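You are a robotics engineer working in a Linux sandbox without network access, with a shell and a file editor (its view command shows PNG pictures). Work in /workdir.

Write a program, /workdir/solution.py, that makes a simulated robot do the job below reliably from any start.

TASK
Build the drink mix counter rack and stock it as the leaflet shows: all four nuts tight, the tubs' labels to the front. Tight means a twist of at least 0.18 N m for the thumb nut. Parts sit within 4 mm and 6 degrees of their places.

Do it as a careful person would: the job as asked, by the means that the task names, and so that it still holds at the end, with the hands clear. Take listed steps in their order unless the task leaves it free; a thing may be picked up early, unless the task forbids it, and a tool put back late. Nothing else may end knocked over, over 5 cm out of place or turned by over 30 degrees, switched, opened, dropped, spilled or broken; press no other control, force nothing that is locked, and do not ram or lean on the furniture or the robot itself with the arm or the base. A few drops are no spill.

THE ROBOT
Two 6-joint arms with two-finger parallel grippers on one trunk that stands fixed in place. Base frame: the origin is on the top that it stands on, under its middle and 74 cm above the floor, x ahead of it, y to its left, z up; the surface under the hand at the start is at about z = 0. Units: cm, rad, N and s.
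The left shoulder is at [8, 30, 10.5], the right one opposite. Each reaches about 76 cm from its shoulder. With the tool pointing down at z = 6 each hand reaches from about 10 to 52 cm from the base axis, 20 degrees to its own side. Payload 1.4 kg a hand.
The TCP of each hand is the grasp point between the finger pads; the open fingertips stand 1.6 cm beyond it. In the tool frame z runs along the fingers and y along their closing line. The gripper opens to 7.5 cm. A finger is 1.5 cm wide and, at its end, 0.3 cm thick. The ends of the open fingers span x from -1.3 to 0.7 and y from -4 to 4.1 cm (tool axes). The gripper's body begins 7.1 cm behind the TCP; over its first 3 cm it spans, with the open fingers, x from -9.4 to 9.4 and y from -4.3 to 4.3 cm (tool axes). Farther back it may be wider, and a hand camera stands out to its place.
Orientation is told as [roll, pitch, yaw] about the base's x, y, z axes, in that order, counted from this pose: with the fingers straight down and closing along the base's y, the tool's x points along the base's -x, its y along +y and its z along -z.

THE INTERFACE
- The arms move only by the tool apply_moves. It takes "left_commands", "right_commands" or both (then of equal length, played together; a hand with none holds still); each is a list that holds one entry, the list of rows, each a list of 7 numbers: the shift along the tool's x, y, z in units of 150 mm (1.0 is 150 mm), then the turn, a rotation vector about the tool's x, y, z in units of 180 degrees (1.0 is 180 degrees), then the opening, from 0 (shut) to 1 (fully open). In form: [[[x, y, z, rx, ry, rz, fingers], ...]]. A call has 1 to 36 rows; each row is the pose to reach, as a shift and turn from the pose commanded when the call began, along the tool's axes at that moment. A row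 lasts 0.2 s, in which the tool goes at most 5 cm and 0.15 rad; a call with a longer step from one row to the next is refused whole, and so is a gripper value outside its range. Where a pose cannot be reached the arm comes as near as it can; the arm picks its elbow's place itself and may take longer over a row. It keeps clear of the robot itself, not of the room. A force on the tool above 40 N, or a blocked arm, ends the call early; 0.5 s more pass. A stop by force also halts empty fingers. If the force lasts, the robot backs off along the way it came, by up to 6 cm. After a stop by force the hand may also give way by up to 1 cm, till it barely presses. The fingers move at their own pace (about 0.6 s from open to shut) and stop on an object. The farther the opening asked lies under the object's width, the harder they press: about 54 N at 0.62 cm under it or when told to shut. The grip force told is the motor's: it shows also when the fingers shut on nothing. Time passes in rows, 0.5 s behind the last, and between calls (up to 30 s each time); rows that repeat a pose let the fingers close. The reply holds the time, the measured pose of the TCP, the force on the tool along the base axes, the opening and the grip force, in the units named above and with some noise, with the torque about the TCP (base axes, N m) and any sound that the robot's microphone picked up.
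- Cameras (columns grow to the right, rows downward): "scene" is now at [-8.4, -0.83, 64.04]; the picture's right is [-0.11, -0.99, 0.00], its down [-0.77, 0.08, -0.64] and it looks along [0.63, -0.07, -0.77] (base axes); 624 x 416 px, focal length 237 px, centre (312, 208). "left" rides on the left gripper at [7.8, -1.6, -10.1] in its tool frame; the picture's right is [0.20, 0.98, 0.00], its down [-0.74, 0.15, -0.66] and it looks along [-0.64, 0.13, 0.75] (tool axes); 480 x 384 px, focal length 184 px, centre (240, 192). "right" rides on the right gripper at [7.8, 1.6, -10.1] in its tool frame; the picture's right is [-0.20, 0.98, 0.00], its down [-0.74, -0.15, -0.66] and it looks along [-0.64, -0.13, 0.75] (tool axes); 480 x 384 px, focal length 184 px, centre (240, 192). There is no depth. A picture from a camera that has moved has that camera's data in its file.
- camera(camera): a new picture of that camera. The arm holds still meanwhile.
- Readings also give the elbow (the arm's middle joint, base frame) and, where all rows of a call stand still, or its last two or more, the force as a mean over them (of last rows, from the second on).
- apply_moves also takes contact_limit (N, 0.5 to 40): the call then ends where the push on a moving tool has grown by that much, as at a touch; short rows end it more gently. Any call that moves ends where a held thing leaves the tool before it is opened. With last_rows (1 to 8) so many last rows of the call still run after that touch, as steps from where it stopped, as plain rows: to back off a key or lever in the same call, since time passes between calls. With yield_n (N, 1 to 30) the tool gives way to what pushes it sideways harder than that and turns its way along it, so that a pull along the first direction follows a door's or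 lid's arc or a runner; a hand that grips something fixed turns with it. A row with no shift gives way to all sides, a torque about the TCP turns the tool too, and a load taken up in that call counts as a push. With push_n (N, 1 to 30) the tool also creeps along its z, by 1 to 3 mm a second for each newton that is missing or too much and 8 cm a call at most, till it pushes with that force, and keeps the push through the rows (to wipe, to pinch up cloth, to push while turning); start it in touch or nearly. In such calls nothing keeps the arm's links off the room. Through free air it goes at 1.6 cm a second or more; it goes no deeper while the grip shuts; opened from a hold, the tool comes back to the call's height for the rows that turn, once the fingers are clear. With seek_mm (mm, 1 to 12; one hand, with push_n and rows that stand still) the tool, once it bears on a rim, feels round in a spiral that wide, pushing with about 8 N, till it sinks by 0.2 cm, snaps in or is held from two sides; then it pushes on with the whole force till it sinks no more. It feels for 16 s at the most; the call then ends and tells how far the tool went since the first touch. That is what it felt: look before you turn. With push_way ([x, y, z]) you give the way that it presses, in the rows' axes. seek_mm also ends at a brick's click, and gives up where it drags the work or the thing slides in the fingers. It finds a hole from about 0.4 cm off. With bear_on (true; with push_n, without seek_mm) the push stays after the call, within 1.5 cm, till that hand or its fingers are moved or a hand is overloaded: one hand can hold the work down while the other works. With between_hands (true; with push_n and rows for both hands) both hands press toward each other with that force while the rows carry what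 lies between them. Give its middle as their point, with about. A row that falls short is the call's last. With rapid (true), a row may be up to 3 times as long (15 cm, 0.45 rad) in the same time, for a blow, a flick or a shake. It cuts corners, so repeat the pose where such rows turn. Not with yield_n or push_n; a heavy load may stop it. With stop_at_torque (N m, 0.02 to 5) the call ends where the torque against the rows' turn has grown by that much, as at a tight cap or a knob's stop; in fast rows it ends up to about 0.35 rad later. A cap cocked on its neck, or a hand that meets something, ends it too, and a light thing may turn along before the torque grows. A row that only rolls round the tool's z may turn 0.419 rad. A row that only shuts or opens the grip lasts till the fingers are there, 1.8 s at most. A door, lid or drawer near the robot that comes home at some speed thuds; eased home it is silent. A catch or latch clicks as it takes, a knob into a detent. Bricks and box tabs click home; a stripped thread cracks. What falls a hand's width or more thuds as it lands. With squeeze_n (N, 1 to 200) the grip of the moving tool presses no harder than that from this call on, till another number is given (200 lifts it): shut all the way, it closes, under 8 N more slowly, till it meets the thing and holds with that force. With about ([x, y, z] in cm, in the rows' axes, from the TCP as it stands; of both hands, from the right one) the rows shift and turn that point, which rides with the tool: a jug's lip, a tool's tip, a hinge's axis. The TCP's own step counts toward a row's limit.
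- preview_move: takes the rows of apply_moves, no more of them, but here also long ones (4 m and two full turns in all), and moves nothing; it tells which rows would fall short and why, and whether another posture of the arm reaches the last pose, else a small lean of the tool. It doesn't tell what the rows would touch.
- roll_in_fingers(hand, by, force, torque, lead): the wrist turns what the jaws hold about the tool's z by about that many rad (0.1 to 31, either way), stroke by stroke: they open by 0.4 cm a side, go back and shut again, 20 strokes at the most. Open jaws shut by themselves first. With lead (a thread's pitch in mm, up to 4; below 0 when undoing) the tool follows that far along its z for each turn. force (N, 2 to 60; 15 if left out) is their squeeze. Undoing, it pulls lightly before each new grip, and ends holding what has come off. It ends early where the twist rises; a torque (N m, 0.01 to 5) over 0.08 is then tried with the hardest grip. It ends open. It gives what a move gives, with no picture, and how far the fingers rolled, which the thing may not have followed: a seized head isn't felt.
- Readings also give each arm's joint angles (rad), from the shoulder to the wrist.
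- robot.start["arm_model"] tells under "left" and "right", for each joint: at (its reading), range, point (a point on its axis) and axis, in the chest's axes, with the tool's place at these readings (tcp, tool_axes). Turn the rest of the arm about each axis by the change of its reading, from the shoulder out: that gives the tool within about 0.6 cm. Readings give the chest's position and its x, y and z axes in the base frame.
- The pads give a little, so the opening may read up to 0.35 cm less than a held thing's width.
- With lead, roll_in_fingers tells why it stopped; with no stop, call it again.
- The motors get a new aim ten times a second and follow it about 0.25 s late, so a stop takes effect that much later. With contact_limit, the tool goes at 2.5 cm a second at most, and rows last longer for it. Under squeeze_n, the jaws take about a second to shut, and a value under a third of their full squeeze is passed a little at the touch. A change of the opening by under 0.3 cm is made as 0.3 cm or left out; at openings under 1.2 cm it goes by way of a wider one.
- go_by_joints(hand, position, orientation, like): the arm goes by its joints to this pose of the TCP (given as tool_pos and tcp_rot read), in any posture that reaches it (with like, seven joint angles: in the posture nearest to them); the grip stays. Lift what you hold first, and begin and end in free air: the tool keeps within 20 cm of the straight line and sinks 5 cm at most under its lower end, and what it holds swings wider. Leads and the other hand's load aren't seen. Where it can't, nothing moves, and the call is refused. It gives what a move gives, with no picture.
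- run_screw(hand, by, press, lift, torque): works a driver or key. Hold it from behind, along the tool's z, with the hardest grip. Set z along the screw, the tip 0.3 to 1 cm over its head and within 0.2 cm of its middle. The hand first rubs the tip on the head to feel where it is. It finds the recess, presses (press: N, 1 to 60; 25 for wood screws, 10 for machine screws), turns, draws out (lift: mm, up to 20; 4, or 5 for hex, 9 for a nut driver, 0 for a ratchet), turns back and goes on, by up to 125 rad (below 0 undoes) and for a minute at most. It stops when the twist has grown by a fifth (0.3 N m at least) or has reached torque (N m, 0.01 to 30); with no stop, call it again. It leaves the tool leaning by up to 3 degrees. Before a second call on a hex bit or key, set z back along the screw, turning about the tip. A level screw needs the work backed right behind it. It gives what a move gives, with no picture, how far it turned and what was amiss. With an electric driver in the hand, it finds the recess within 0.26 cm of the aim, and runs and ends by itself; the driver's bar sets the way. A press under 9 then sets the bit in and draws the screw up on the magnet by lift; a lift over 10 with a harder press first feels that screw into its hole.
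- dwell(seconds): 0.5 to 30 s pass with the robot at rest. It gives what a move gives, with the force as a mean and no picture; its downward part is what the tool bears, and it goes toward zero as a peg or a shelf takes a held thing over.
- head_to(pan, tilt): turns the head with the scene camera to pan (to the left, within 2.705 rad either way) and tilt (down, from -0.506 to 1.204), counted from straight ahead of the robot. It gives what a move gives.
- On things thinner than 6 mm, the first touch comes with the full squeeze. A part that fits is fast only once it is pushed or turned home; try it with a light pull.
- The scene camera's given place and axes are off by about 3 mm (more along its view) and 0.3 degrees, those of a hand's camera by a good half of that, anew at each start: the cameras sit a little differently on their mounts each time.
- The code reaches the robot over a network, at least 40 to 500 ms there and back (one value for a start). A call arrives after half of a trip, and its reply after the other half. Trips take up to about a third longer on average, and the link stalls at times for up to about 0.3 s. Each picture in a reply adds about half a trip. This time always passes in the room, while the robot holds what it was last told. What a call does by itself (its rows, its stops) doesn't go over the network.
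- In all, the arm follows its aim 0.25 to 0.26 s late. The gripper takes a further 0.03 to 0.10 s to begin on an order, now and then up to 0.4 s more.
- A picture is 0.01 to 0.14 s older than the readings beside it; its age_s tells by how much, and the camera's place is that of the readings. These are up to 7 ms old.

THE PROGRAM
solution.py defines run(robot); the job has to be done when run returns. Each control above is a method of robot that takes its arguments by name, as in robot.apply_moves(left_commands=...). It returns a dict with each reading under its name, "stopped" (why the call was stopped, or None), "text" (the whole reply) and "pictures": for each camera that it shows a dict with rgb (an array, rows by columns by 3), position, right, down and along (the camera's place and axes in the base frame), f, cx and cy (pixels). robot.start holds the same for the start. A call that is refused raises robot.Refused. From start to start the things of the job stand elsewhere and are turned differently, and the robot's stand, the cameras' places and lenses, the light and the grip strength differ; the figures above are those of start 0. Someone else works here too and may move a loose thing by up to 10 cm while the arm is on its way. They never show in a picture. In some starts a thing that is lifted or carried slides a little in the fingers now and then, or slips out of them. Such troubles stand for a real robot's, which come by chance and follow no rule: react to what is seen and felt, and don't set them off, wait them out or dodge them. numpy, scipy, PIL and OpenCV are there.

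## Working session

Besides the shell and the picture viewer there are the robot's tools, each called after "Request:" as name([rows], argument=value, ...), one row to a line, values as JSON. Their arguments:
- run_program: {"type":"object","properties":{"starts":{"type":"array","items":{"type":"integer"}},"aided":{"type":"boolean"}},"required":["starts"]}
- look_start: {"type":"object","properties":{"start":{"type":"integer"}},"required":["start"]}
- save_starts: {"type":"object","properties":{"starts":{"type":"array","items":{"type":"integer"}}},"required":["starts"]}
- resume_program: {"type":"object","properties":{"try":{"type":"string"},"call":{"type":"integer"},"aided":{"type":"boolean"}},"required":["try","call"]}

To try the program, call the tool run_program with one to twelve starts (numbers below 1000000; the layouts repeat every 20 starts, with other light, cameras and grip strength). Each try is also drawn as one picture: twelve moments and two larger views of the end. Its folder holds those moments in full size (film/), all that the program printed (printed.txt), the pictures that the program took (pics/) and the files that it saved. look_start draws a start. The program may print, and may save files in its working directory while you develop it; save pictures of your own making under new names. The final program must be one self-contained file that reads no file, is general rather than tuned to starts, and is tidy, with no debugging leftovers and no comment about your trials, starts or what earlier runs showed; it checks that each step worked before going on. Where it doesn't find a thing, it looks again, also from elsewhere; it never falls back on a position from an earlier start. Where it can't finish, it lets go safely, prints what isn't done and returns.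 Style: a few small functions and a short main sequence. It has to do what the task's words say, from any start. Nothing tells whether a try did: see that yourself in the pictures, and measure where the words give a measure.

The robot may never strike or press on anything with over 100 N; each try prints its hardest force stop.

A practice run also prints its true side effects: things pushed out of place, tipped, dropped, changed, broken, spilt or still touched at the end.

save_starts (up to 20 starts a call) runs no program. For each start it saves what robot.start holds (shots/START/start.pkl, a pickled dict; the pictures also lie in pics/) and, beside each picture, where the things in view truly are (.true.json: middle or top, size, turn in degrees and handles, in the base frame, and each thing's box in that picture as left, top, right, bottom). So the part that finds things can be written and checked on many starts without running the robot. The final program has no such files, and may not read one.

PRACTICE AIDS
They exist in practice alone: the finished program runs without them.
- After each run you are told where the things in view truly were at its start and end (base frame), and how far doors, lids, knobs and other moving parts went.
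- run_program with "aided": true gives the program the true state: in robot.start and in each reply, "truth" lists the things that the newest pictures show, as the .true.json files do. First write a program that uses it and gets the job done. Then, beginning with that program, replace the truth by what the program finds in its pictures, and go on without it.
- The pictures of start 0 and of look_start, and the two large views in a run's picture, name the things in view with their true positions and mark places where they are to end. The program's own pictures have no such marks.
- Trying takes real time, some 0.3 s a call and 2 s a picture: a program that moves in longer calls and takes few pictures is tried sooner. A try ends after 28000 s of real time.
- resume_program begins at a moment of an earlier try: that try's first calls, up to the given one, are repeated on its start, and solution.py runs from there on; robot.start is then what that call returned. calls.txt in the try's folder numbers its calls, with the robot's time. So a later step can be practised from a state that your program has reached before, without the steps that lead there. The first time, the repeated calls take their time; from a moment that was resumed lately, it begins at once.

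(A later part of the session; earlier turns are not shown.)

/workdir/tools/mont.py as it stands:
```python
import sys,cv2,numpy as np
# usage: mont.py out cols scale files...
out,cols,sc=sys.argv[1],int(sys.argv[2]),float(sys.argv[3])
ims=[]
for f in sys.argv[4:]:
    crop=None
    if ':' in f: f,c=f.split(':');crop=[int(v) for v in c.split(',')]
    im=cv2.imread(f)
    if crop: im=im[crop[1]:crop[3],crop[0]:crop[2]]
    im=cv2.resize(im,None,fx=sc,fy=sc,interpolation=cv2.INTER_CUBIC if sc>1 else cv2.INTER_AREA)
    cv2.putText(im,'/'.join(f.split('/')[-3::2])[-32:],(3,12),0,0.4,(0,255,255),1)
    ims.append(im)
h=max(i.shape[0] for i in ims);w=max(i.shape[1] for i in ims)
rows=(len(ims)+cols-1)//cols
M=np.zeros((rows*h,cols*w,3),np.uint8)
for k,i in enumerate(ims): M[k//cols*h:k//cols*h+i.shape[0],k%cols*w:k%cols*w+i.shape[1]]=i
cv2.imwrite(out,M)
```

```bash
cd /workdir; python3 tools/mont.py view/h.png 2 0.85 runs/020_start100/o045.jpg runs/020_start100/o049.jpg; grep -n "" runs/020_start100/moves.txt | sed -n '12,36p' | cut -c1-170
```

```text
12:[148 316s] r n1 at[42.13  6.39 10.52] tilt35.0 cmd-meas[ 0.08 -0.14 -0.6 ] dq[-0.2  0.4  0.5 -0.3 -0.5 -0.3] F[-3.1, -4.6, -1.5] T[0.04, -0.04, -0.03] gap2.81 
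13:[149 317s] r n1 at[42.13  6.42 10.52] tilt34.9 cmd-meas[ 0.15 -0.21 -0.57] dq[-0.2  0.3  0.6 -0.4 -0.2 -0.3] F[-0.3, -0.5, 0.4] T[-0.04, -0.01, 0.01] gap1.17 200 
14:[150 319s] r n5 at[41.86  6.37 12.21] tilt33.4 cmd-meas[ 0.43 -0.11  0.56] dq[-0.1 -0.4 -0.3 -0.4  0.7 -0.2] F[-4.6, -5.6, -6.1] T[0.06, -0.01, -0.01] gap1.17 
15:[152 324s] r n15 at[ 19.98 -12.93  14.38] tilt34.6 cmd-meas[0.06 0.3  0.46] dq[ 0.1 -0.  -0.9  0.   0.1 -0.2] F[1.5, 2.1, -1.8] T[0.02, 0.07, -0.02] gap1.17 
16:[154 326s] r n2 at[ 20.01 -12.58  13.38] tilt34.6 cmd-meas[-0.11 -0.02 -0.19] dq[-0.  -0.4  0.7 -0.4 -0.2 -0. ] F[-0.5, 1.8, 0.2] T[-0.06, 0.06, -0.06] gap1.17 
17:[156 327s] r n1 at[ 20.09 -12.63  12.85] tilt34.6 cmd-meas[ 0.1  -0.11 -0.03] dq[-0.1 -0.4  0.4 -0.3  0.1  0.1] F[-0.8, 1.2, -0.9] T[-0.03, 0.08, 0.0] gap1.17 
18:[157 329s] r n5 at[ 20.23 -12.55  12.09] tilt35.2 cmd-meas[-0.3  -0.01 -0.83] dq[ 0.1  0.   1.6 -1.2 -0.7  0. ] F[-3.0, 0.0, 9.5] T[-0.18, 0.49, -0.11] gap1.17 
19:[159 331s] r n2 at[ 20.14 -12.34  12.35] tilt34.6 cmd-meas[-0.02 -0.07  0.48] dq[-0.2 -0.3 -0.9  0.9 -0.2 -0.2] F[-0.7, -1.5, -3.8] T[0.02, 0.02, -0.03] gap1.17 
20:[160 332s] r n1 at[ 19.91 -12.68  12.85] tilt34.2 cmd-meas[-0.13 -0.01  0.62] dq[-0.1 -1.  -0.7  0.6 -0.4 -0.2] F[0.2, -1.8, -4.6] T[0.02, -0.02, -0.02] gap1.17 
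21:[162 335s] r n5 at[ 19.91 -12.86  12.05] tilt34.5 cmd-meas[ 0.03  0.05 -0.78] dq[ 0.   0.2  1.6 -1.7 -0.2 -0. ] F[-1.0, 1.8, 5.1] T[-0.21, 0.44, 0.0] gap1.17 
22:[164 337s] r n2 at[ 20.02 -12.85  12.77] tilt34.4 cmd-meas[-0.01  0.01  0.03] dq[ 0.1  0.4 -0.4  0.3 -0.1 -0.2] F[-0.5, -0.2, -3.7] T[0.0, 0.03, -0.04] gap1.17 
23:[165 338s] r n1 at[ 20.16 -12.71  13.2 ] tilt34.5 cmd-meas[-0.17  0.03  0.05] dq[ 0.5  0.4 -0.4  0.6  0.3  0.1] F[0.6, -0.7, -3.5] T[0.05, 0.06, 0.02] gap1.17 
24:[167 340s] r n1 at[ 19.91 -12.67  13.02] tilt34.1 cmd-meas[-0.14 -0.03 -0.26] dq[ 0.1 -0.5  0.9 -0.6 -0.1 -0.2] F[1.3, 0.2, 0.6] T[-0.02, 0.05, 0.01] gap1.17 
25:[168 341s] r n1 at[ 19.89 -12.8   12.81] tilt34.3 cmd-meas[-0.    0.05 -0.  ] dq[ 0.2 -0.2  0.2 -0.3  0.3 -0.1] F[-0.5, 1.9, 0.3] T[-0.01, 0.06, -0.01] gap1.17 
26:[169 342s] r n5 at[ 19.93 -12.77  11.96] tilt34.5 cmd-meas[-0.18  0.16 -1.  ] dq[ 0.1  0.7  1.6 -1.6 -0.6  0. ] F[0.8, 0.3, 7.0] T[-0.21, 0.54, -0.05] gap1.19 
27:[171 344s] r n2 at[ 19.87 -12.84  12.39] tilt34.1 cmd-meas[0.05 0.12 0.24] dq[ 0.   0.3 -0.7  0.3 -0.2 -0.2] F[-1.2, -1.4, -3.0] T[0.0, 0.03, -0.04] gap1.17 
28:[172 345s] r n1 at[ 19.88 -12.76  12.98] tilt33.9 cmd-meas[0.12 0.08 0.24] dq[ 0.3  0.5 -0.8  0.5  0.5  0. ] F[0.4, -2.1, -3.8] T[0.05, 0.03, 0.01] gap1.17 
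29:[174 347s] r n1 at[ 20.05 -12.73  13.06] tilt34.6 cmd-meas[-0.08  0.01 -0.26] dq[ 0.  -0.4  0.9 -0.8 -0.1 -0.3] F[1.1, 0.5, -1.5] T[-0.02, 0.09, 0.03] gap1.17 
30:[175 348s] r n1 at[ 19.86 -12.54  12.89] tilt34.0 cmd-meas[-0.14 -0.08 -0.15] dq[ 0.5 -0.4  0.6 -0.2  0.1 -0.2] F[-0.2, 1.6, -0.4] T[0.0, 0.03, -0.06] gap1.17 
31:[176 349s] r n1 at[ 20.01 -12.63  12.61] tilt34.3 cmd-meas[-0.03 -0.05 -0.12] dq[-0.   0.1  0.2  0.   0.1  0.1] F[0.3, -0.3, -0.9] T[0.0, 0.05, 0.05] gap1.17 
32:[177 350s] r n1 at[ 19.86 -12.76  12.78] tilt34.2 cmd-meas[-0.11  0.19  0.27] dq[ 0.2 -0.1 -0.5  0.2 -0.2  0.2] F[-0.1, 1.0, -2.9] T[-0.02, 0.04, -0.03] gap1.17 
33:[178 352s] r n5 at[ 20.08 -12.66  11.79] tilt34.7 cmd-meas[-0.17 -0.02 -0.8 ] dq[ 0.1  0.1  1.6 -1.4 -0.3 -0.3] F[0.6, 0.3, 6.4] T[-0.16, 0.57, -0.04] gap1.19 
34:[180 354s] r n5 at[ 20.47 -12.63  11.25] tilt35.9 cmd-meas[-0.49  0.02 -1.1 ] dq[ 0.1  0.2  2.  -1.4 -1.4  0.2] F[-0.4, -0.5, 7.1] T[-0.25, 0.44, 0.01] gap1.19 
35:[182 356s] r n1 at[ 20.47 -12.64  10.68] tilt36.0 cmd-meas[-0.48  0.01 -0.53] dq[ 0.1  0.5  0.4  0.1 -1.4 -0. ] F[0.3, -0.4, 0.6] T[-0.03, 0.01, 0.01] gap1.87 200 
36:[183 358s] r n6 at[ 20.61 -12.35  15.33] tilt36.6 cmd-meas[-0.16 -0.22 -0.17] dq[-0.2  0.4 -0.2  0.8 -0.6 -0.5] F[1.5, -2.6, -1.8] T[0.03, -0.01, 0.01] gap1.87 
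```

View /workdir/view/h.png

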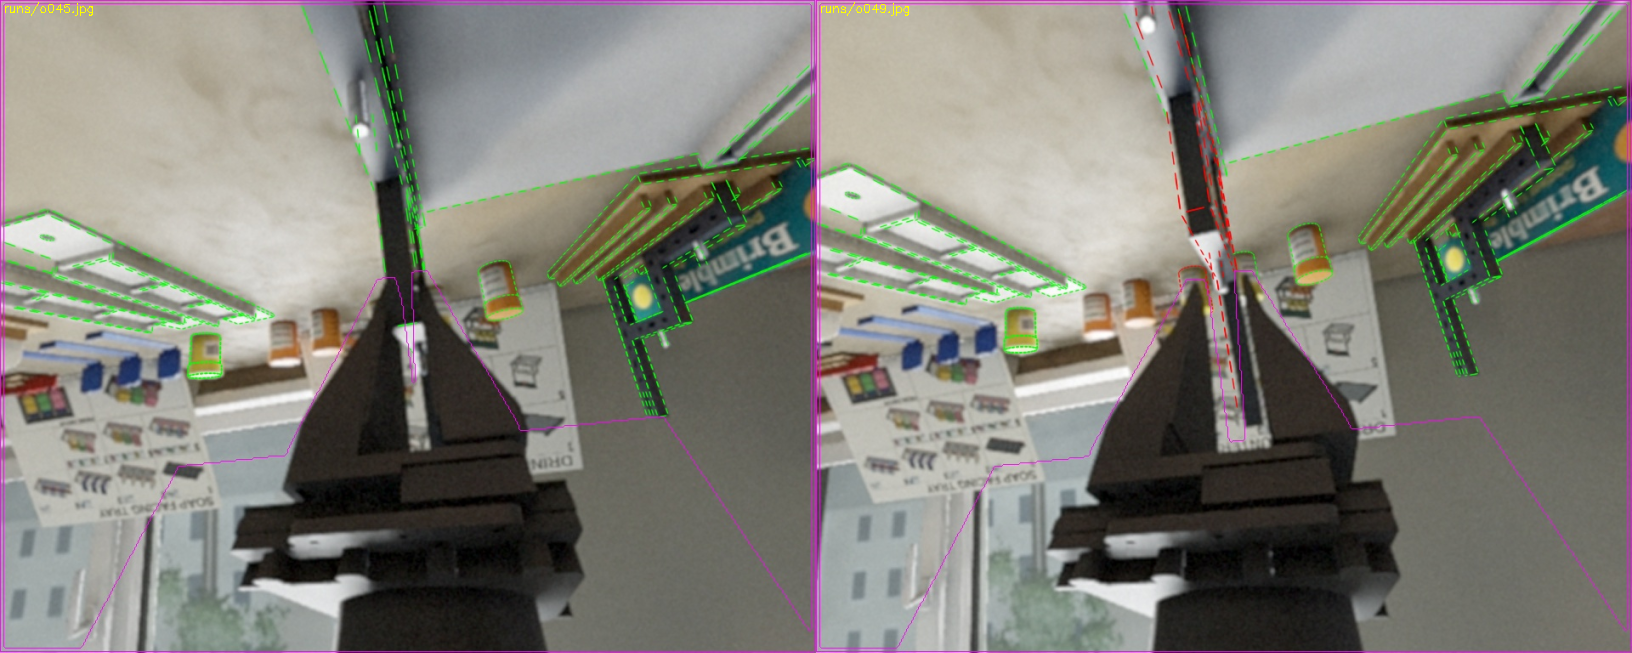

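```bash
cd /workdir && wc -l src/*.py dev/*.py && cat src/a_shapes.py
```

```text
  212 src/a_shapes.py
  355 src/b_belief.py
  318 src/c_arm.py
  175 src/d_world.py
  142 src/e_find.py
  271 src/f_handle.py
  168 src/g_steps.py
   50 src/h_build.py
  141 dev/dev.py
   15 dev/x1.py
    7 dev/x2.py
   12 dev/x3.py
   14 dev/x4.py
    7 dev/x5.py
 1887 total
"""Builds the drink mix counter rack and stocks it.

Lengths are in cm and angles in rad; a pose is a 4 x 4 matrix, a twist is (shift, turn). One Kalman filter holds
the calibration of arms and cameras and the poses of all parts; every picture updates it by the parts' edges.
"""
import itertools

import cv2
import numpy as np
from scipy.sparse.csgraph import dijkstra
from scipy.spatial import KDTree
from scipy.spatial.transform import Rotation

DEG = np.pi / 180
RANDOM = np.random.default_rng(0)
norm = np.linalg.norm


class Trouble(Exception):
    """A step did not work."""


# ---------------------------------------------------------------- poses

def pose(axes=np.eye(3), place=(0, 0, 0)):
    T = np.eye(4)
    T[:3, :3], T[:3, 3] = axes, place
    return T


def shift(x=0, y=0, z=0):
    return pose(place=(x, y, z))


def turn(x=0, y=0, z=0):
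    return pose(Rotation.from_rotvec([x, y, z]).as_matrix())


def planar(x, y, yaw, z=0):
    return shift(x, y, z) @ turn(z=yaw)


def inv(T):
    return pose(T[:3, :3].T, -T[:3, :3].T @ T[:3, 3])


def carry(T, points):
    return np.asarray(points, float) @ T[:3, :3].T + T[:3, 3]


def from_twist(v):
    return shift(*v[:3]) @ turn(*v[3:])


def to_twist(T):
    return np.r_[T[:3, 3], Rotation.from_matrix(T[:3, :3]).as_rotvec()]


def between(A, B, part):
    return A @ from_twist(part * to_twist(inv(A) @ B))


def cross_matrix(v):
    return np.cross(np.eye(3), v)


def adjoint(T):
    """Turns a twist in T's axes into one in the outer frame."""
    R = T[:3, :3]
    return np.block([[R, cross_matrix(T[:3, 3]) @ R], [np.zeros((3, 3)), R]])


def yaw_of(T):
    return np.arctan2(T[1, 0], T[0, 0])


def lean_of(T):
    return np.arccos(np.clip(T[2, 2], -1, 1))


def wrap(angle):
    return (angle + np.pi) % (2 * np.pi) - np.pi


def spread(cm, degrees):
    """Six standard deviations from one or three for the shift and one or three for the turn."""
    return np.r_[np.broadcast_to(cm, 3), np.broadcast_to(degrees, 3) * DEG]


DOWN = pose(np.diag([-1.0, 1, -1]))


def pointing(place, yaw, pitch=0.0, roll=0.0):
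    """A tool pose: fingers down, the camera's side away from `yaw`, tips swung toward `yaw` by `pitch`."""
    return shift(*place) @ turn(z=yaw) @ turn(x=roll) @ turn(y=-pitch) @ DOWN


# ---------------------------------------------------------------- the parts' shapes

class Shape:
    """Boxes (x, y, z ranges), upright rounds (x, y, radius, bottom, top) and hole rims (x, y, radius, z)."""

    def __init__(self, boxes=(), rounds=(), rims=(), spacing=1.6):
        boxes = np.array(boxes, float).reshape(-1, 3, 2)
        self.low, self.high = boxes.min(2), boxes.max(2)
        self.rounds, self.round = list(rounds), not len(boxes)
        circles = [*rims, *[(x, y, r, z) for x, y, r, *ends in rounds if r > 0.5 for z in ends]]
        pieces = [*self.box_edges(), *[piece for circle in circles for piece in self.circle_edges(*circle)]]
        self.middles, self.halves = np.array(pieces).transpose(1, 0, 2)
        self.points = self.filling(spacing)
        self.centre = (self.middles.min(0) + self.middles.max(0)) / 2
        self.radius = norm(self.middles - self.centre, axis=1).max() + 0.5

    def box_edges(self):
        """Short pieces (middle, half vector) of those box edges that are edges of the whole."""
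        for low, high, axis in [(l, h, a) for l, h in zip(self.low, self.high) for a in range(3)]:
            along, u, v = np.roll(np.eye(3), -axis, 0)
            size = high - low
            count = max(1, round(size[axis]))
            half = along * size / count / 2
            around = np.array([[t * half + 0.02 * (i * u + j * v) for i in (-1, 1) for j in (-1, 1)]
                               for t in (-0.7, 0.7)])
            for i, j, k in itertools.product((0, 1), (0, 1), range(count)):
                middle = low + size * (i * u + j * v) + half * (2 * k + 1)
                probes = (middle + around)[:, :, None]
                filled = ((probes > self.low) & (probes < self.high)).all(3).any(2).sum(1)
                if (filled % 2).all():
                    yield middle, half

    @staticmethod
    def circle_edges(x, y, r, z):
        count = 24 if r > 1 else 12
        for a in np.arange(count) * 2 * np.pi / count:
            yield (x + r * np.cos(a), y + r * np.sin(a), z), np.array([-np.sin(a), np.cos(a), 0]) * r * np.pi / count

    def edges(self, eye):
        """All edge pieces, with the rounds' outlines as they show from the eye."""
        middles, halves = [self.middles], [self.halves]
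        for x, y, r, bottom, top in self.rounds:
            away = eye[:2] - (x, y)
            sides = np.arctan2(away[1], away[0]) + np.array([-1, 1]) * np.arccos(min(1, r / norm(away)))
            count = max(2, round(top - bottom + 1))
            heights = bottom + (np.arange(count) + 0.5) / count * (top - bottom)
            middles.append([(x + r * np.cos(a), y + r * np.sin(a), z) for a in sides for z in heights])
            halves.append([(0, 0, (top - bottom) / count / 2)] * (2 * count))
        return np.concatenate(middles), np.concatenate(halves)

    def hides(self, eye, points, skin=0.015):
        """Which points the shape hides from the eye."""
        rays = points - eye
        rays[abs(rays) < 1e-9] = 1e-9
        a, b = (self.low + skin - eye) / rays[:, None], (self.high - skin - eye) / rays[:, None]
        enter, leave = np.minimum(a, b).max(2), np.maximum(a, b).min(2)
        hidden = ((enter < leave) & (enter < 1) & (leave > 0)).any(1)
        for x, y, r, bottom, top in self.rounds:
            start = eye[:2] - (x, y)
            square, mixed = (rays[:, :2] ** 2).sum(1), rays[:, :2] @ start
            root = np.sqrt(np.maximum(mixed ** 2 - square * (start @ start - (r - 2 * skin) ** 2), 0))
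            a, b = (bottom + skin - eye[2]) / rays[:, 2], (top - skin - eye[2]) / rays[:, 2]
            enter = np.maximum((-mixed - root) / square, np.minimum(a, b))
            leave = np.minimum((-mixed + root) / square, np.maximum(a, b))
            hidden |= (enter < leave) & (enter < 1) & (leave > 0)
        return hidden

    def distance(self, points):
        """From each point to the shape; below zero inside."""
        gaps = [np.maximum(low - points, points - high) for low, high in zip(self.low, self.high)]
        gaps += [np.c_[norm(points[:, :2] - (x, y), axis=1) - r, np.maximum(bottom - points[:, 2], points[:, 2] - top)]
                 for x, y, r, bottom, top in self.rounds]
        return np.min([norm(np.maximum(g, 0), axis=1) + np.minimum(g.max(1), 0) for g in gaps], axis=0)

    def filling(self, spacing):
        """Points that stand for the shape when it is moved among others."""
        grids = [itertools.product(*[np.linspace(a, b, int((b - a) / spacing) + 2) for a, b in zip(low, high)])
                 for low, high in zip(self.low, self.high)]
        points = np.array([*itertools.chain(*grids), *self.middles, *[(x, y, z) for x, y, _, _, z in self.rounds]])
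        return points[np.unique(np.round(points / spacing * 1.3), axis=0, return_index=True)[1]]


# The rack's axes: x across it, y from the orange front edge to the back, z up. Origins lie in the bottom faces.
SPAN = 10.7
PLATE, CHANNEL_TOP, CHANNEL_Y = 1.0, 2.6, 0.25
STEPS = {"lower": (-4.5, 4.45), "upper": (2.9, 10.35)}
STUD = 1.65
SLOT_Y, SLOT_BOTTOM, POST_TOP = 7.6, 16.4, 19.4
SHELF_FLOOR, POCKET = 0.4, 5.35
NOTCH, SIGN_HEIGHT = 1.8, 7.2
NUT_HEIGHT, TUB_HEIGHT = 1.5, 6.2
BAR = (-0.6, 0.6)

SHAPES = {
    "base": Shape([[(-12.5, 12.5), (-9.25, 9.75), (0, PLATE)], [(-12.35, 12.35), (-9.75, -9.25), (0, 0.8)]]
                  + [[(x + side * 0.73, x + side * 1.07), (-8.7, 9.2), (0.5, CHANNEL_TOP)]
                     for x in (-SPAN, SPAN) for side in (-1, 1)]
                  + [[(x - 1.07, x + 1.07), ends, (0.5, CHANNEL_TOP)]
                     for x in (-SPAN, SPAN) for ends in ((-8.72, -8.37), (8.87, 9.22))]),
    "frame": Shape([[BAR, (-8.5, 8.5), (0, 2.5)], [BAR, (-8.5, 1.1), (0, STEPS["lower"][1])],
                    [BAR, (-0.7, 1.1), (0, STEPS["upper"][1])], [BAR, (-0.7, 8.5), (8.55, STEPS["upper"][1])],
                    [BAR, (6.75, 8.5), (0, SLOT_BOTTOM)], [BAR, (6.75, 7.35), (0, POST_TOP)],
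                    [BAR, (7.87, 8.5), (0, POST_TOP)]],
                   rounds=[(0, y, 0.25, z, z + STUD) for y, z in STEPS.values()]),
    "shelf": Shape([[(-12.5, 12.5), (-2.8, 2.8), (0, SHELF_FLOOR)]]
                   + [[(-8.45, 8.45), (side * 2.45, side * 2.8), (0, 1.78)] for side in (-1, 1)]
                   + [[(x - 0.14, x + 0.14), (-2.7, 2.7), (0, 1.12)] for x in (-8, -2.7, 2.7, 8)],
                   rims=[(x, 0, 0.34, SHELF_FLOOR) for x in (-SPAN, SPAN)]),
    "sign": Shape([[(-12.5, 12.5), (-0.2, 0.2), (NOTCH, SIGN_HEIGHT)], [(-9.75, 9.75), (-0.2, 0.2), (0, SIGN_HEIGHT)]]),
    "nut": Shape(rounds=[(0, 0, 1.27, 0.55, NUT_HEIGHT), (0, 0, 0.67, 0, 0.55)], rims=[(0, 0, 0.28, NUT_HEIGHT)]),
    "tub": Shape(rounds=[(0, 0, 1.95, 0, 4.5), (0, 0, 2.13, 4.5, TUB_HEIGHT)]),
    "holder": Shape([[(-7.05, 7.05), (-9.45, 9.45), (0, PLATE)]]
                    + [[(x + side * gap, x + side * (gap + 0.6)), (-8.35, 8.35), (0, 2.6)]
                       for x, gap in ((-5.2, 0.37), (0, 0.78), (5.2, 0.78)) for side in (-1, 1)]),
}
```

```bash
cd /workdir && cat src/b_belief.py
```

```text
# ---------------------------------------------------------------- what is known, and how well

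class Belief:
    """The filter's covariance. Each member keeps its own mean, and has `slots`, `mean` and `nudge`."""

    def __init__(self):
        self.cov = np.zeros((0, 0))
        self.members = []

    def join(self, member, sigma):
        first = len(self.cov)
        self.cov = np.pad(self.cov, (0, len(sigma)))
        self.members.append(member)
        slots = np.arange(first, len(self.cov))
        self.loosen(slots, sigma)
        return slots

    def loosen(self, slots, sigma, keep=1.0):
        self.cov[slots] *= np.reshape(keep, (-1, 1))
        self.cov[:, slots] *= keep
        self.cov[slots, slots] += np.square(sigma)

    def means(self):
        return [member.mean for member in self.members]

    def set_means(self, means, change=None):
        for member, mean in zip(self.members, means):
            member.mean = mean
            if change is not None:
                member.nudge(change[member.slots])

    def measure(self, H, surprise, sigma):
        gain = self.cov @ H.T @ np.linalg.inv(H @ self.cov @ H.T + np.diag(np.square(sigma)))
        self.set_means(self.means(), gain @ surprise)
        self.shrink(gain @ H @ self.cov)

    def shrink(self, amount):
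        self.cov -= (amount + amount.T) / 2


class Thing:
    """A part, whose pose is kept in its parent's frame: the table's (None), a hand's or another part's."""

    def __init__(self, belief, kind, local, play, parent=None, flavour=None):
        self.belief, self.kind, self.flavour, self.parent = belief, kind, flavour, parent
        self.shape, self.mean, self.play = SHAPES[kind], local, play
        self.slots = belief.join(self, play)
        self.placed = self.label_seen = False
        self.missing = True

    def __str__(self):
        return f"{self.flavour} {self.kind}" if self.flavour else self.kind

    @property
    def lost(self):
        return self.missing or isinstance(self.parent, Thing) and self.parent.lost

    def nudge(self, change):
        if change.any():
            self.mean = self.mean @ from_twist(change)

    def pose(self):
        return self.parent.pose() @ self.mean if self.parent else self.mean

    def place(self):
        return self.pose()[:3, 3]

    def jacobian(self):
        J = self.parent.jacobian() if self.parent else np.zeros((6, len(self.belief.cov)))
        J[:, self.slots] += adjoint(self.pose())
        return J

    def relative_jacobian(self, other):
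        """How this part's twist against another member, in its own axes, hangs on the filter's state."""
        return adjoint(inv(self.pose())) @ (self.jacobian() - (other.jacobian() if other else 0))

    def doubt(self):
        """How unsure its place in its parent is, in cm."""
        variances = np.diag(self.belief.cov)[self.slots]
        return np.sqrt(variances[:3].sum() + variances[3:].sum() * self.shape.radius ** 2 * (not self.shape.round))

    def rides_on(self, other):
        return self is other or isinstance(self.parent, Thing) and self.parent.rides_on(other) or self.parent is other

    def attach(self, parent):
        change = np.eye(len(self.belief.cov))
        change[self.slots] = self.relative_jacobian(parent)
        self.belief.cov = change @ self.belief.cov @ change.T
        self.mean = inv(parent.pose()) @ self.pose() if parent else self.pose()
        self.parent = parent

    def clasp(self, arm, grasp, play):
        """The fingers have shut on it, which centres it between them and squares its flat faces."""
        self.attach(arm)
        self.play = play
        self.loosen(play)
        H = np.zeros((6, len(self.belief.cov)))
        H[:, self.slots] = adjoint(inv(grasp))
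        rows = [1] if self.shape.round else [1, 3, 5]
        self.belief.measure(H[rows], -to_twist(self.mean @ grasp)[rows], spread(0.05, 0.5)[rows])

    def loosen(self, sigma):
        self.belief.loosen(self.slots, sigma)

    def put(self, parent, local, sigma):
        """Forgets where it was."""
        self.parent, self.mean = parent, local
        self.belief.loosen(self.slots, sigma, keep=0.0)

    def pin(self, local, sigma):
        """Tells the filter where it must lie; a sigma may be huge where nothing is known."""
        H = np.zeros((6, len(self.belief.cov)))
        H[:, self.slots] = np.eye(6)
        self.belief.measure(H, to_twist(inv(self.mean) @ local), sigma)


class Head:
    """The scene camera, a little off its given pose."""
    side = "scene"

    def __init__(self, belief):
        self.belief, self.mean, self.given = belief, np.zeros(6), np.eye(4)
        self.slots = belief.join(self, spread((0.3, 0.3, 0.5), 0.3))

    def nudge(self, change):
        self.mean = self.mean + change

    def view(self, picture):
        self.given = given_pose(picture)
        return View(picture, self)

    def camera_pose(self):
        return self.given @ from_twist(self.mean)

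    def camera_jacobian(self):
        J = np.zeros((6, len(self.belief.cov)))
        J[:, self.slots] = adjoint(self.camera_pose())
        return J


# ---------------------------------------------------------------- pictures

FITS = 0.55


def given_pose(picture):
    axes = Rotation.from_matrix(np.array([picture["right"], picture["down"], picture["along"]]).T)
    return pose(axes.as_matrix(), picture["position"])


class Lens:
    def __init__(self, picture):
        self.focal = picture["f"]
        self.centre = np.array([picture["cx"], picture["cy"]]) - 0.5
        self.height, self.width = picture["rgb"].shape[:2]

    def project(self, points):
        return points[..., :2] / np.maximum(points[..., 2:], 0.5) * self.focal + self.centre

    def rays(self, pixels):
        pixels = np.atleast_2d(pixels)
        return np.c_[(pixels - self.centre) / self.focal, np.ones(len(pixels))]

    def index(self, pixels):
        whole = np.rint(pixels).astype(int)
        return np.clip(whole[..., 1], 0, self.height - 1), np.clip(whole[..., 0], 0, self.width - 1)

    def open_part(self, hulls=()):
        """A mask of the picture without its border and without the hulls (points in the camera's frame)."""
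        mask = np.zeros((self.height, self.width), np.uint8)
        for hull in hulls:
            cv2.fillConvexPoly(mask, cv2.convexHull(np.rint(self.project(hull)).astype(np.int32)), 1)
        mask = cv2.dilate(mask, np.ones((7, 7)))
        mask[:3] = mask[-3:] = mask[:, :3] = mask[:, -3:] = 1
        return mask == 0


class View(Lens):
    """A picture, ready for looking up edges."""
    BINS = 12

    def __init__(self, picture, owner, hulls=()):
        super().__init__(picture)
        self.owner, self.free, self.rgb = owner, self.open_part(hulls), picture["rgb"]
        self.smooth = cv2.GaussianBlur(self.rgb.astype(np.float32), (0, 0), 0.6)
        gain = 19 / (cv2.GaussianBlur(self.smooth.mean(2), (0, 0), 4)[..., None] + 50)
        self.slope_x, self.slope_y = cv2.Sobel(self.smooth, -1, 1, 0) * gain, cv2.Sobel(self.smooth, -1, 0, 1) * gain
        self.edge_maps = None

    def edge_distance(self, pixels, tangents):
        """How far each pixel lies from an edge that runs along its tangent."""
        if self.edge_maps is None:
            x, y = self.slope_x, self.slope_y
            xx, xy, yy = (cv2.GaussianBlur((a * b).mean(2), (0, 0), 0.7) for a, b in ((x, x), (x, y), (y, y)))
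            angle, size = np.arctan2(2 * xy, xx - yy) / 2, 10 * np.sqrt(np.hypot(xx - yy, 2 * xy))
            edges = cv2.Canny((size * np.cos(angle)).astype(np.int16), (size * np.sin(angle)).astype(np.int16),
                              30, 60, L2gradient=True) > 0
            alike = [edges & self.free & (abs(np.sin(angle - k * np.pi / self.BINS)) < 0.25) for k in range(self.BINS)]
            self.edge_maps = np.array([cv2.distanceTransform(np.uint8(~e), cv2.DIST_L2, 3) for e in alike])
        bins = np.rint(np.arctan2(tangents[..., 0], -tangents[..., 1]) * self.BINS / np.pi).astype(int) % self.BINS
        return self.edge_maps[(bins, *self.index(pixels))]

    def mismatch(self, pixels, tangents, cap):
        """From 0 to 1: how badly each set of edge pieces (the last axis) fits the picture."""
        cost = np.minimum(self.edge_distance(pixels, tangents) / cap, 1)
        return np.where(self.free[self.index(pixels)], cost, 0.65).mean(-1)

    def nearest_edges(self, pixels, tangents, reach):
        """For each edge piece: its normal, the way along that to an edge of the picture, and a weight."""
        normals = np.c_[-tangents[:, 1], tangents[:, 0]] / norm(tangents, axis=1)[:, None]
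        steps = np.arange(-reach - 0.5, reach + 0.6, 0.5)
        probes = (pixels[:, None, None] + steps[:, None, None] * normals[:, None, None]
                  + np.array([[-0.75], [-0.25], [0.25], [0.75]]) * tangents[:, None, None])
        probes = probes.astype(np.float32).reshape(len(pixels), -1, 2)
        slope = sum(cv2.remap(part, probes, None, cv2.INTER_CUBIC) * normals[:, k, None, None]
                    for k, part in enumerate((self.slope_x, self.slope_y)))
        size = np.sqrt((slope.reshape(len(pixels), -1, 4, 3).mean(2) ** 2).mean(2))
        before, at, after = size[:, :-2], size[:, 1:-1], size[:, 2:]
        merit = (at > before) * (at >= after) * (at > 2.5) * at / (at + 12) * np.exp(-1.5 * (steps[1:-1] / reach) ** 2)
        best = np.arange(len(pixels)), merit.argmax(1)
        found = merit[best] > 0
        bend = np.minimum(before[best] - 2 * at[best] + after[best], -1e-6)
        way = steps[best[1] + 1] + 0.25 * (before[best] - after[best]) / bend
        return normals, way * found, found * at[best] / (at[best] + 8)


def hidden(eye, points, solids, balls):
    """Which points lie behind one of the solids (shape, pose) or balls (x, y, z, radius)."""
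    rays = points - eye
    length = norm(rays, axis=1)
    centres = np.r_[balls[:, :3], np.reshape([carry(T, shape.centre) for shape, T in solids], (-1, 3))] - eye
    radii = np.r_[balls[:, 3], [shape.radius for shape, _ in solids]]
    along = np.clip(rays @ centres.T / length[:, None], 0, length[:, None])
    pierced = (centres ** 2).sum(1) - 2 * along * (rays @ centres.T) / length[:, None] + along ** 2 < radii ** 2
    result = pierced[:, :len(balls)].any(1)
    for (shape, T), near in zip(solids, pierced[:, len(balls):].T):
        near = near & ~result
        if near.any():
            result[near] = shape.hides(carry(inv(T), eye), carry(inv(T), points[near]))
    return result


class Sighting:
    """The edge pieces of one part that a view should show."""

    def __init__(self, view, thing, solids, balls):
        self.view, self.thing = view, thing
        T, eye = thing.pose(), view.owner.camera_pose()[:3, 3]
        self.middles, self.halves = thing.shape.edges(carry(inv(T), eye))
        self.update()
        shown = view.free[view.index(self.pixels)] & (self.points[:, 2] > 3) & (norm(self.tangents, axis=1) > 0.4)
        if shown.any():
            shown[shown] = ~hidden(eye, carry(T, self.middles[shown]), solids, balls)
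        self.middles, self.halves, self.count = self.middles[shown], self.halves[shown], shown.sum()
        self.update()
        self.quality, self.fits = 0.0, False

    def update(self):
        """Projects the pieces, and finds how their pixels go with a twist of the part."""
        M = inv(self.view.owner.camera_pose()) @ self.thing.pose()
        self.points = carry(M, self.middles)
        self.pixels = self.view.project(self.points)
        self.tangents = self.view.project(carry(M, self.middles + self.halves)) - self.pixels
        depth = np.maximum(self.points[:, 2], 0.5)[:, None, None]
        by_shift = (M[:2, :3] - self.points[:, :2, None] / depth * M[2, :3]) * self.view.focal / depth
        self.flow = np.concatenate([by_shift, np.cross(self.middles[:, None], by_shift)], axis=2)

    def by_state(self):
        return adjoint(inv(self.thing.pose())) @ (self.thing.jacobian() - self.view.owner.camera_jacobian())

    def plain(self):
        """Whether enough of the part shows, and near enough, to tell where it has gone."""
        return self.count > 0.3 * len(self.thing.shape.middles) and norm(self.points, axis=1).mean() < 45

    def slop(self):
        """The error that all pieces share, however many there are."""
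        cm = 0.005 + 0.25 * norm(self.points, axis=1).mean() / self.view.focal
        return spread(cm, cm / self.thing.shape.radius / DEG)

    def doubt(self):
        """The expected error of the projection, in pixels."""
        H = self.by_state()
        return np.sqrt(np.einsum("nij,jk,nik->n", self.flow, H @ self.thing.belief.cov @ H.T, self.flow).mean())


def anneal(cost, samples, sigma, cap, rounds=7, crowd=1500):
    """Narrows the samples down to the one of least cost(samples, cap); cap is in pixels and shrinks."""
    for k in range(rounds):
        best = samples[np.argsort(cost(samples, max(2.5, cap * 0.72 ** k)))[:crowd // 40]]
        noise = RANDOM.normal(size=(crowd, len(sigma))) * sigma * 0.35 * 0.66 ** k
        samples = np.r_[best, best[RANDOM.integers(len(best), size=crowd)] + noise]
    return best[0]


def coarse_fit(belief, sightings):
    """The likely change of state that lays the sightings best on the picture's edges."""
    view, H = sightings[0].view, np.vstack([s.by_state() for s in sightings])
    values, vectors = np.linalg.eigh(H @ belief.cov @ H.T)
    useful = values > 1e-10
    root = vectors[:, useful] * np.sqrt(values[useful])
    flow = np.concatenate([s.flow @ root[6 * k:6 * k + 6] for k, s in enumerate(sightings)])
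    some = RANDOM.permutation(len(flow))[:160]
    pixels, tangents = (np.concatenate([getattr(s, name) for s in sightings])[some] for name in ("pixels", "tangents"))
    left, sizes, right = np.linalg.svd(flow[some].reshape(-1, root.shape[1]), full_matrices=False)
    modes = (left * sizes)[:, :7].T

    def cost(z, cap):
        return view.mismatch(pixels + (z @ modes).reshape(len(z), -1, 2), tangents, cap) + 0.003 * (z ** 2).sum(1)

    sigma = np.ones(len(modes))
    z = anneal(cost, RANDOM.normal(size=(5000, len(modes))) * 1.3, sigma, min(14, 2 + sizes[0] / np.sqrt(len(some))))
    return belief.cov @ H.T @ (vectors[:, useful] / np.sqrt(values[useful])) @ right[:7].T @ z


def fit(belief, sight, things, needed=FITS):
    """Updates the filter by the edges of these things, if they show where they may be. `sight` makes a Sighting."""
    before, change = belief.means(), np.zeros(len(belief.cov))
    sightings = [s for s in map(sight, things) if s.count >= 10]
    if sightings and np.mean([s.doubt() for s in sightings]) > 1.3:
        change = coarse_fit(belief, sightings)
    for stage, reach in enumerate((3, 3, 2, 2, 1.5, 1.5)):
        belief.set_means(before, change)
        if stage in (0, 3):
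            sightings = [s for s in map(sight, things) if s.count >= 10]
        if not sightings:
            break
        for s in sightings:
            s.update()
        H = np.vstack([s.by_state() for s in sightings])
        slop = np.diag(np.concatenate([s.slop() for s in sightings]) ** 2)
        prior, so_far = H @ belief.cov @ H.T + slop, H @ change
        edges = [s.view.nearest_edges(s.pixels, s.tangents, reach) for s in sightings]
        step = np.zeros(len(H))
        for _ in range(4):
            information, pull = np.zeros_like(prior), np.zeros(len(H))
            for k, (s, (normals, way, weight)) in enumerate(zip(sightings, edges)):
                own, J = slice(6 * k, 6 * k + 6), np.einsum("ni,nij->nj", normals, s.flow)
                miss = way - J @ step[own]
                s.quality = np.mean((weight > 0) & (abs(miss) < 0.8))
                weight = 1.5 * weight / (1 + (miss / (0.3 * reach)) ** 2) * (stage < 3 or s.quality > 0.9 * needed)
                information[own, own], pull[own] = J.T * weight @ J, J.T * weight @ way
            blend = np.linalg.inv(np.eye(len(H)) + information @ prior)
            force = blend @ (pull + information @ so_far)
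            step = prior @ force - so_far
        change = belief.cov @ H.T @ force
    if sum(s.count for s in sightings if s.quality >= needed) > 0.4 * sum(s.count for s in sightings):
        belief.set_means(before, change)
        belief.shrink(belief.cov @ H.T @ blend @ information @ H @ belief.cov)
        for s in sightings:
            s.fits = s.quality >= needed
    else:
        belief.set_means(before)
    return {s.thing: s for s in sightings}
```

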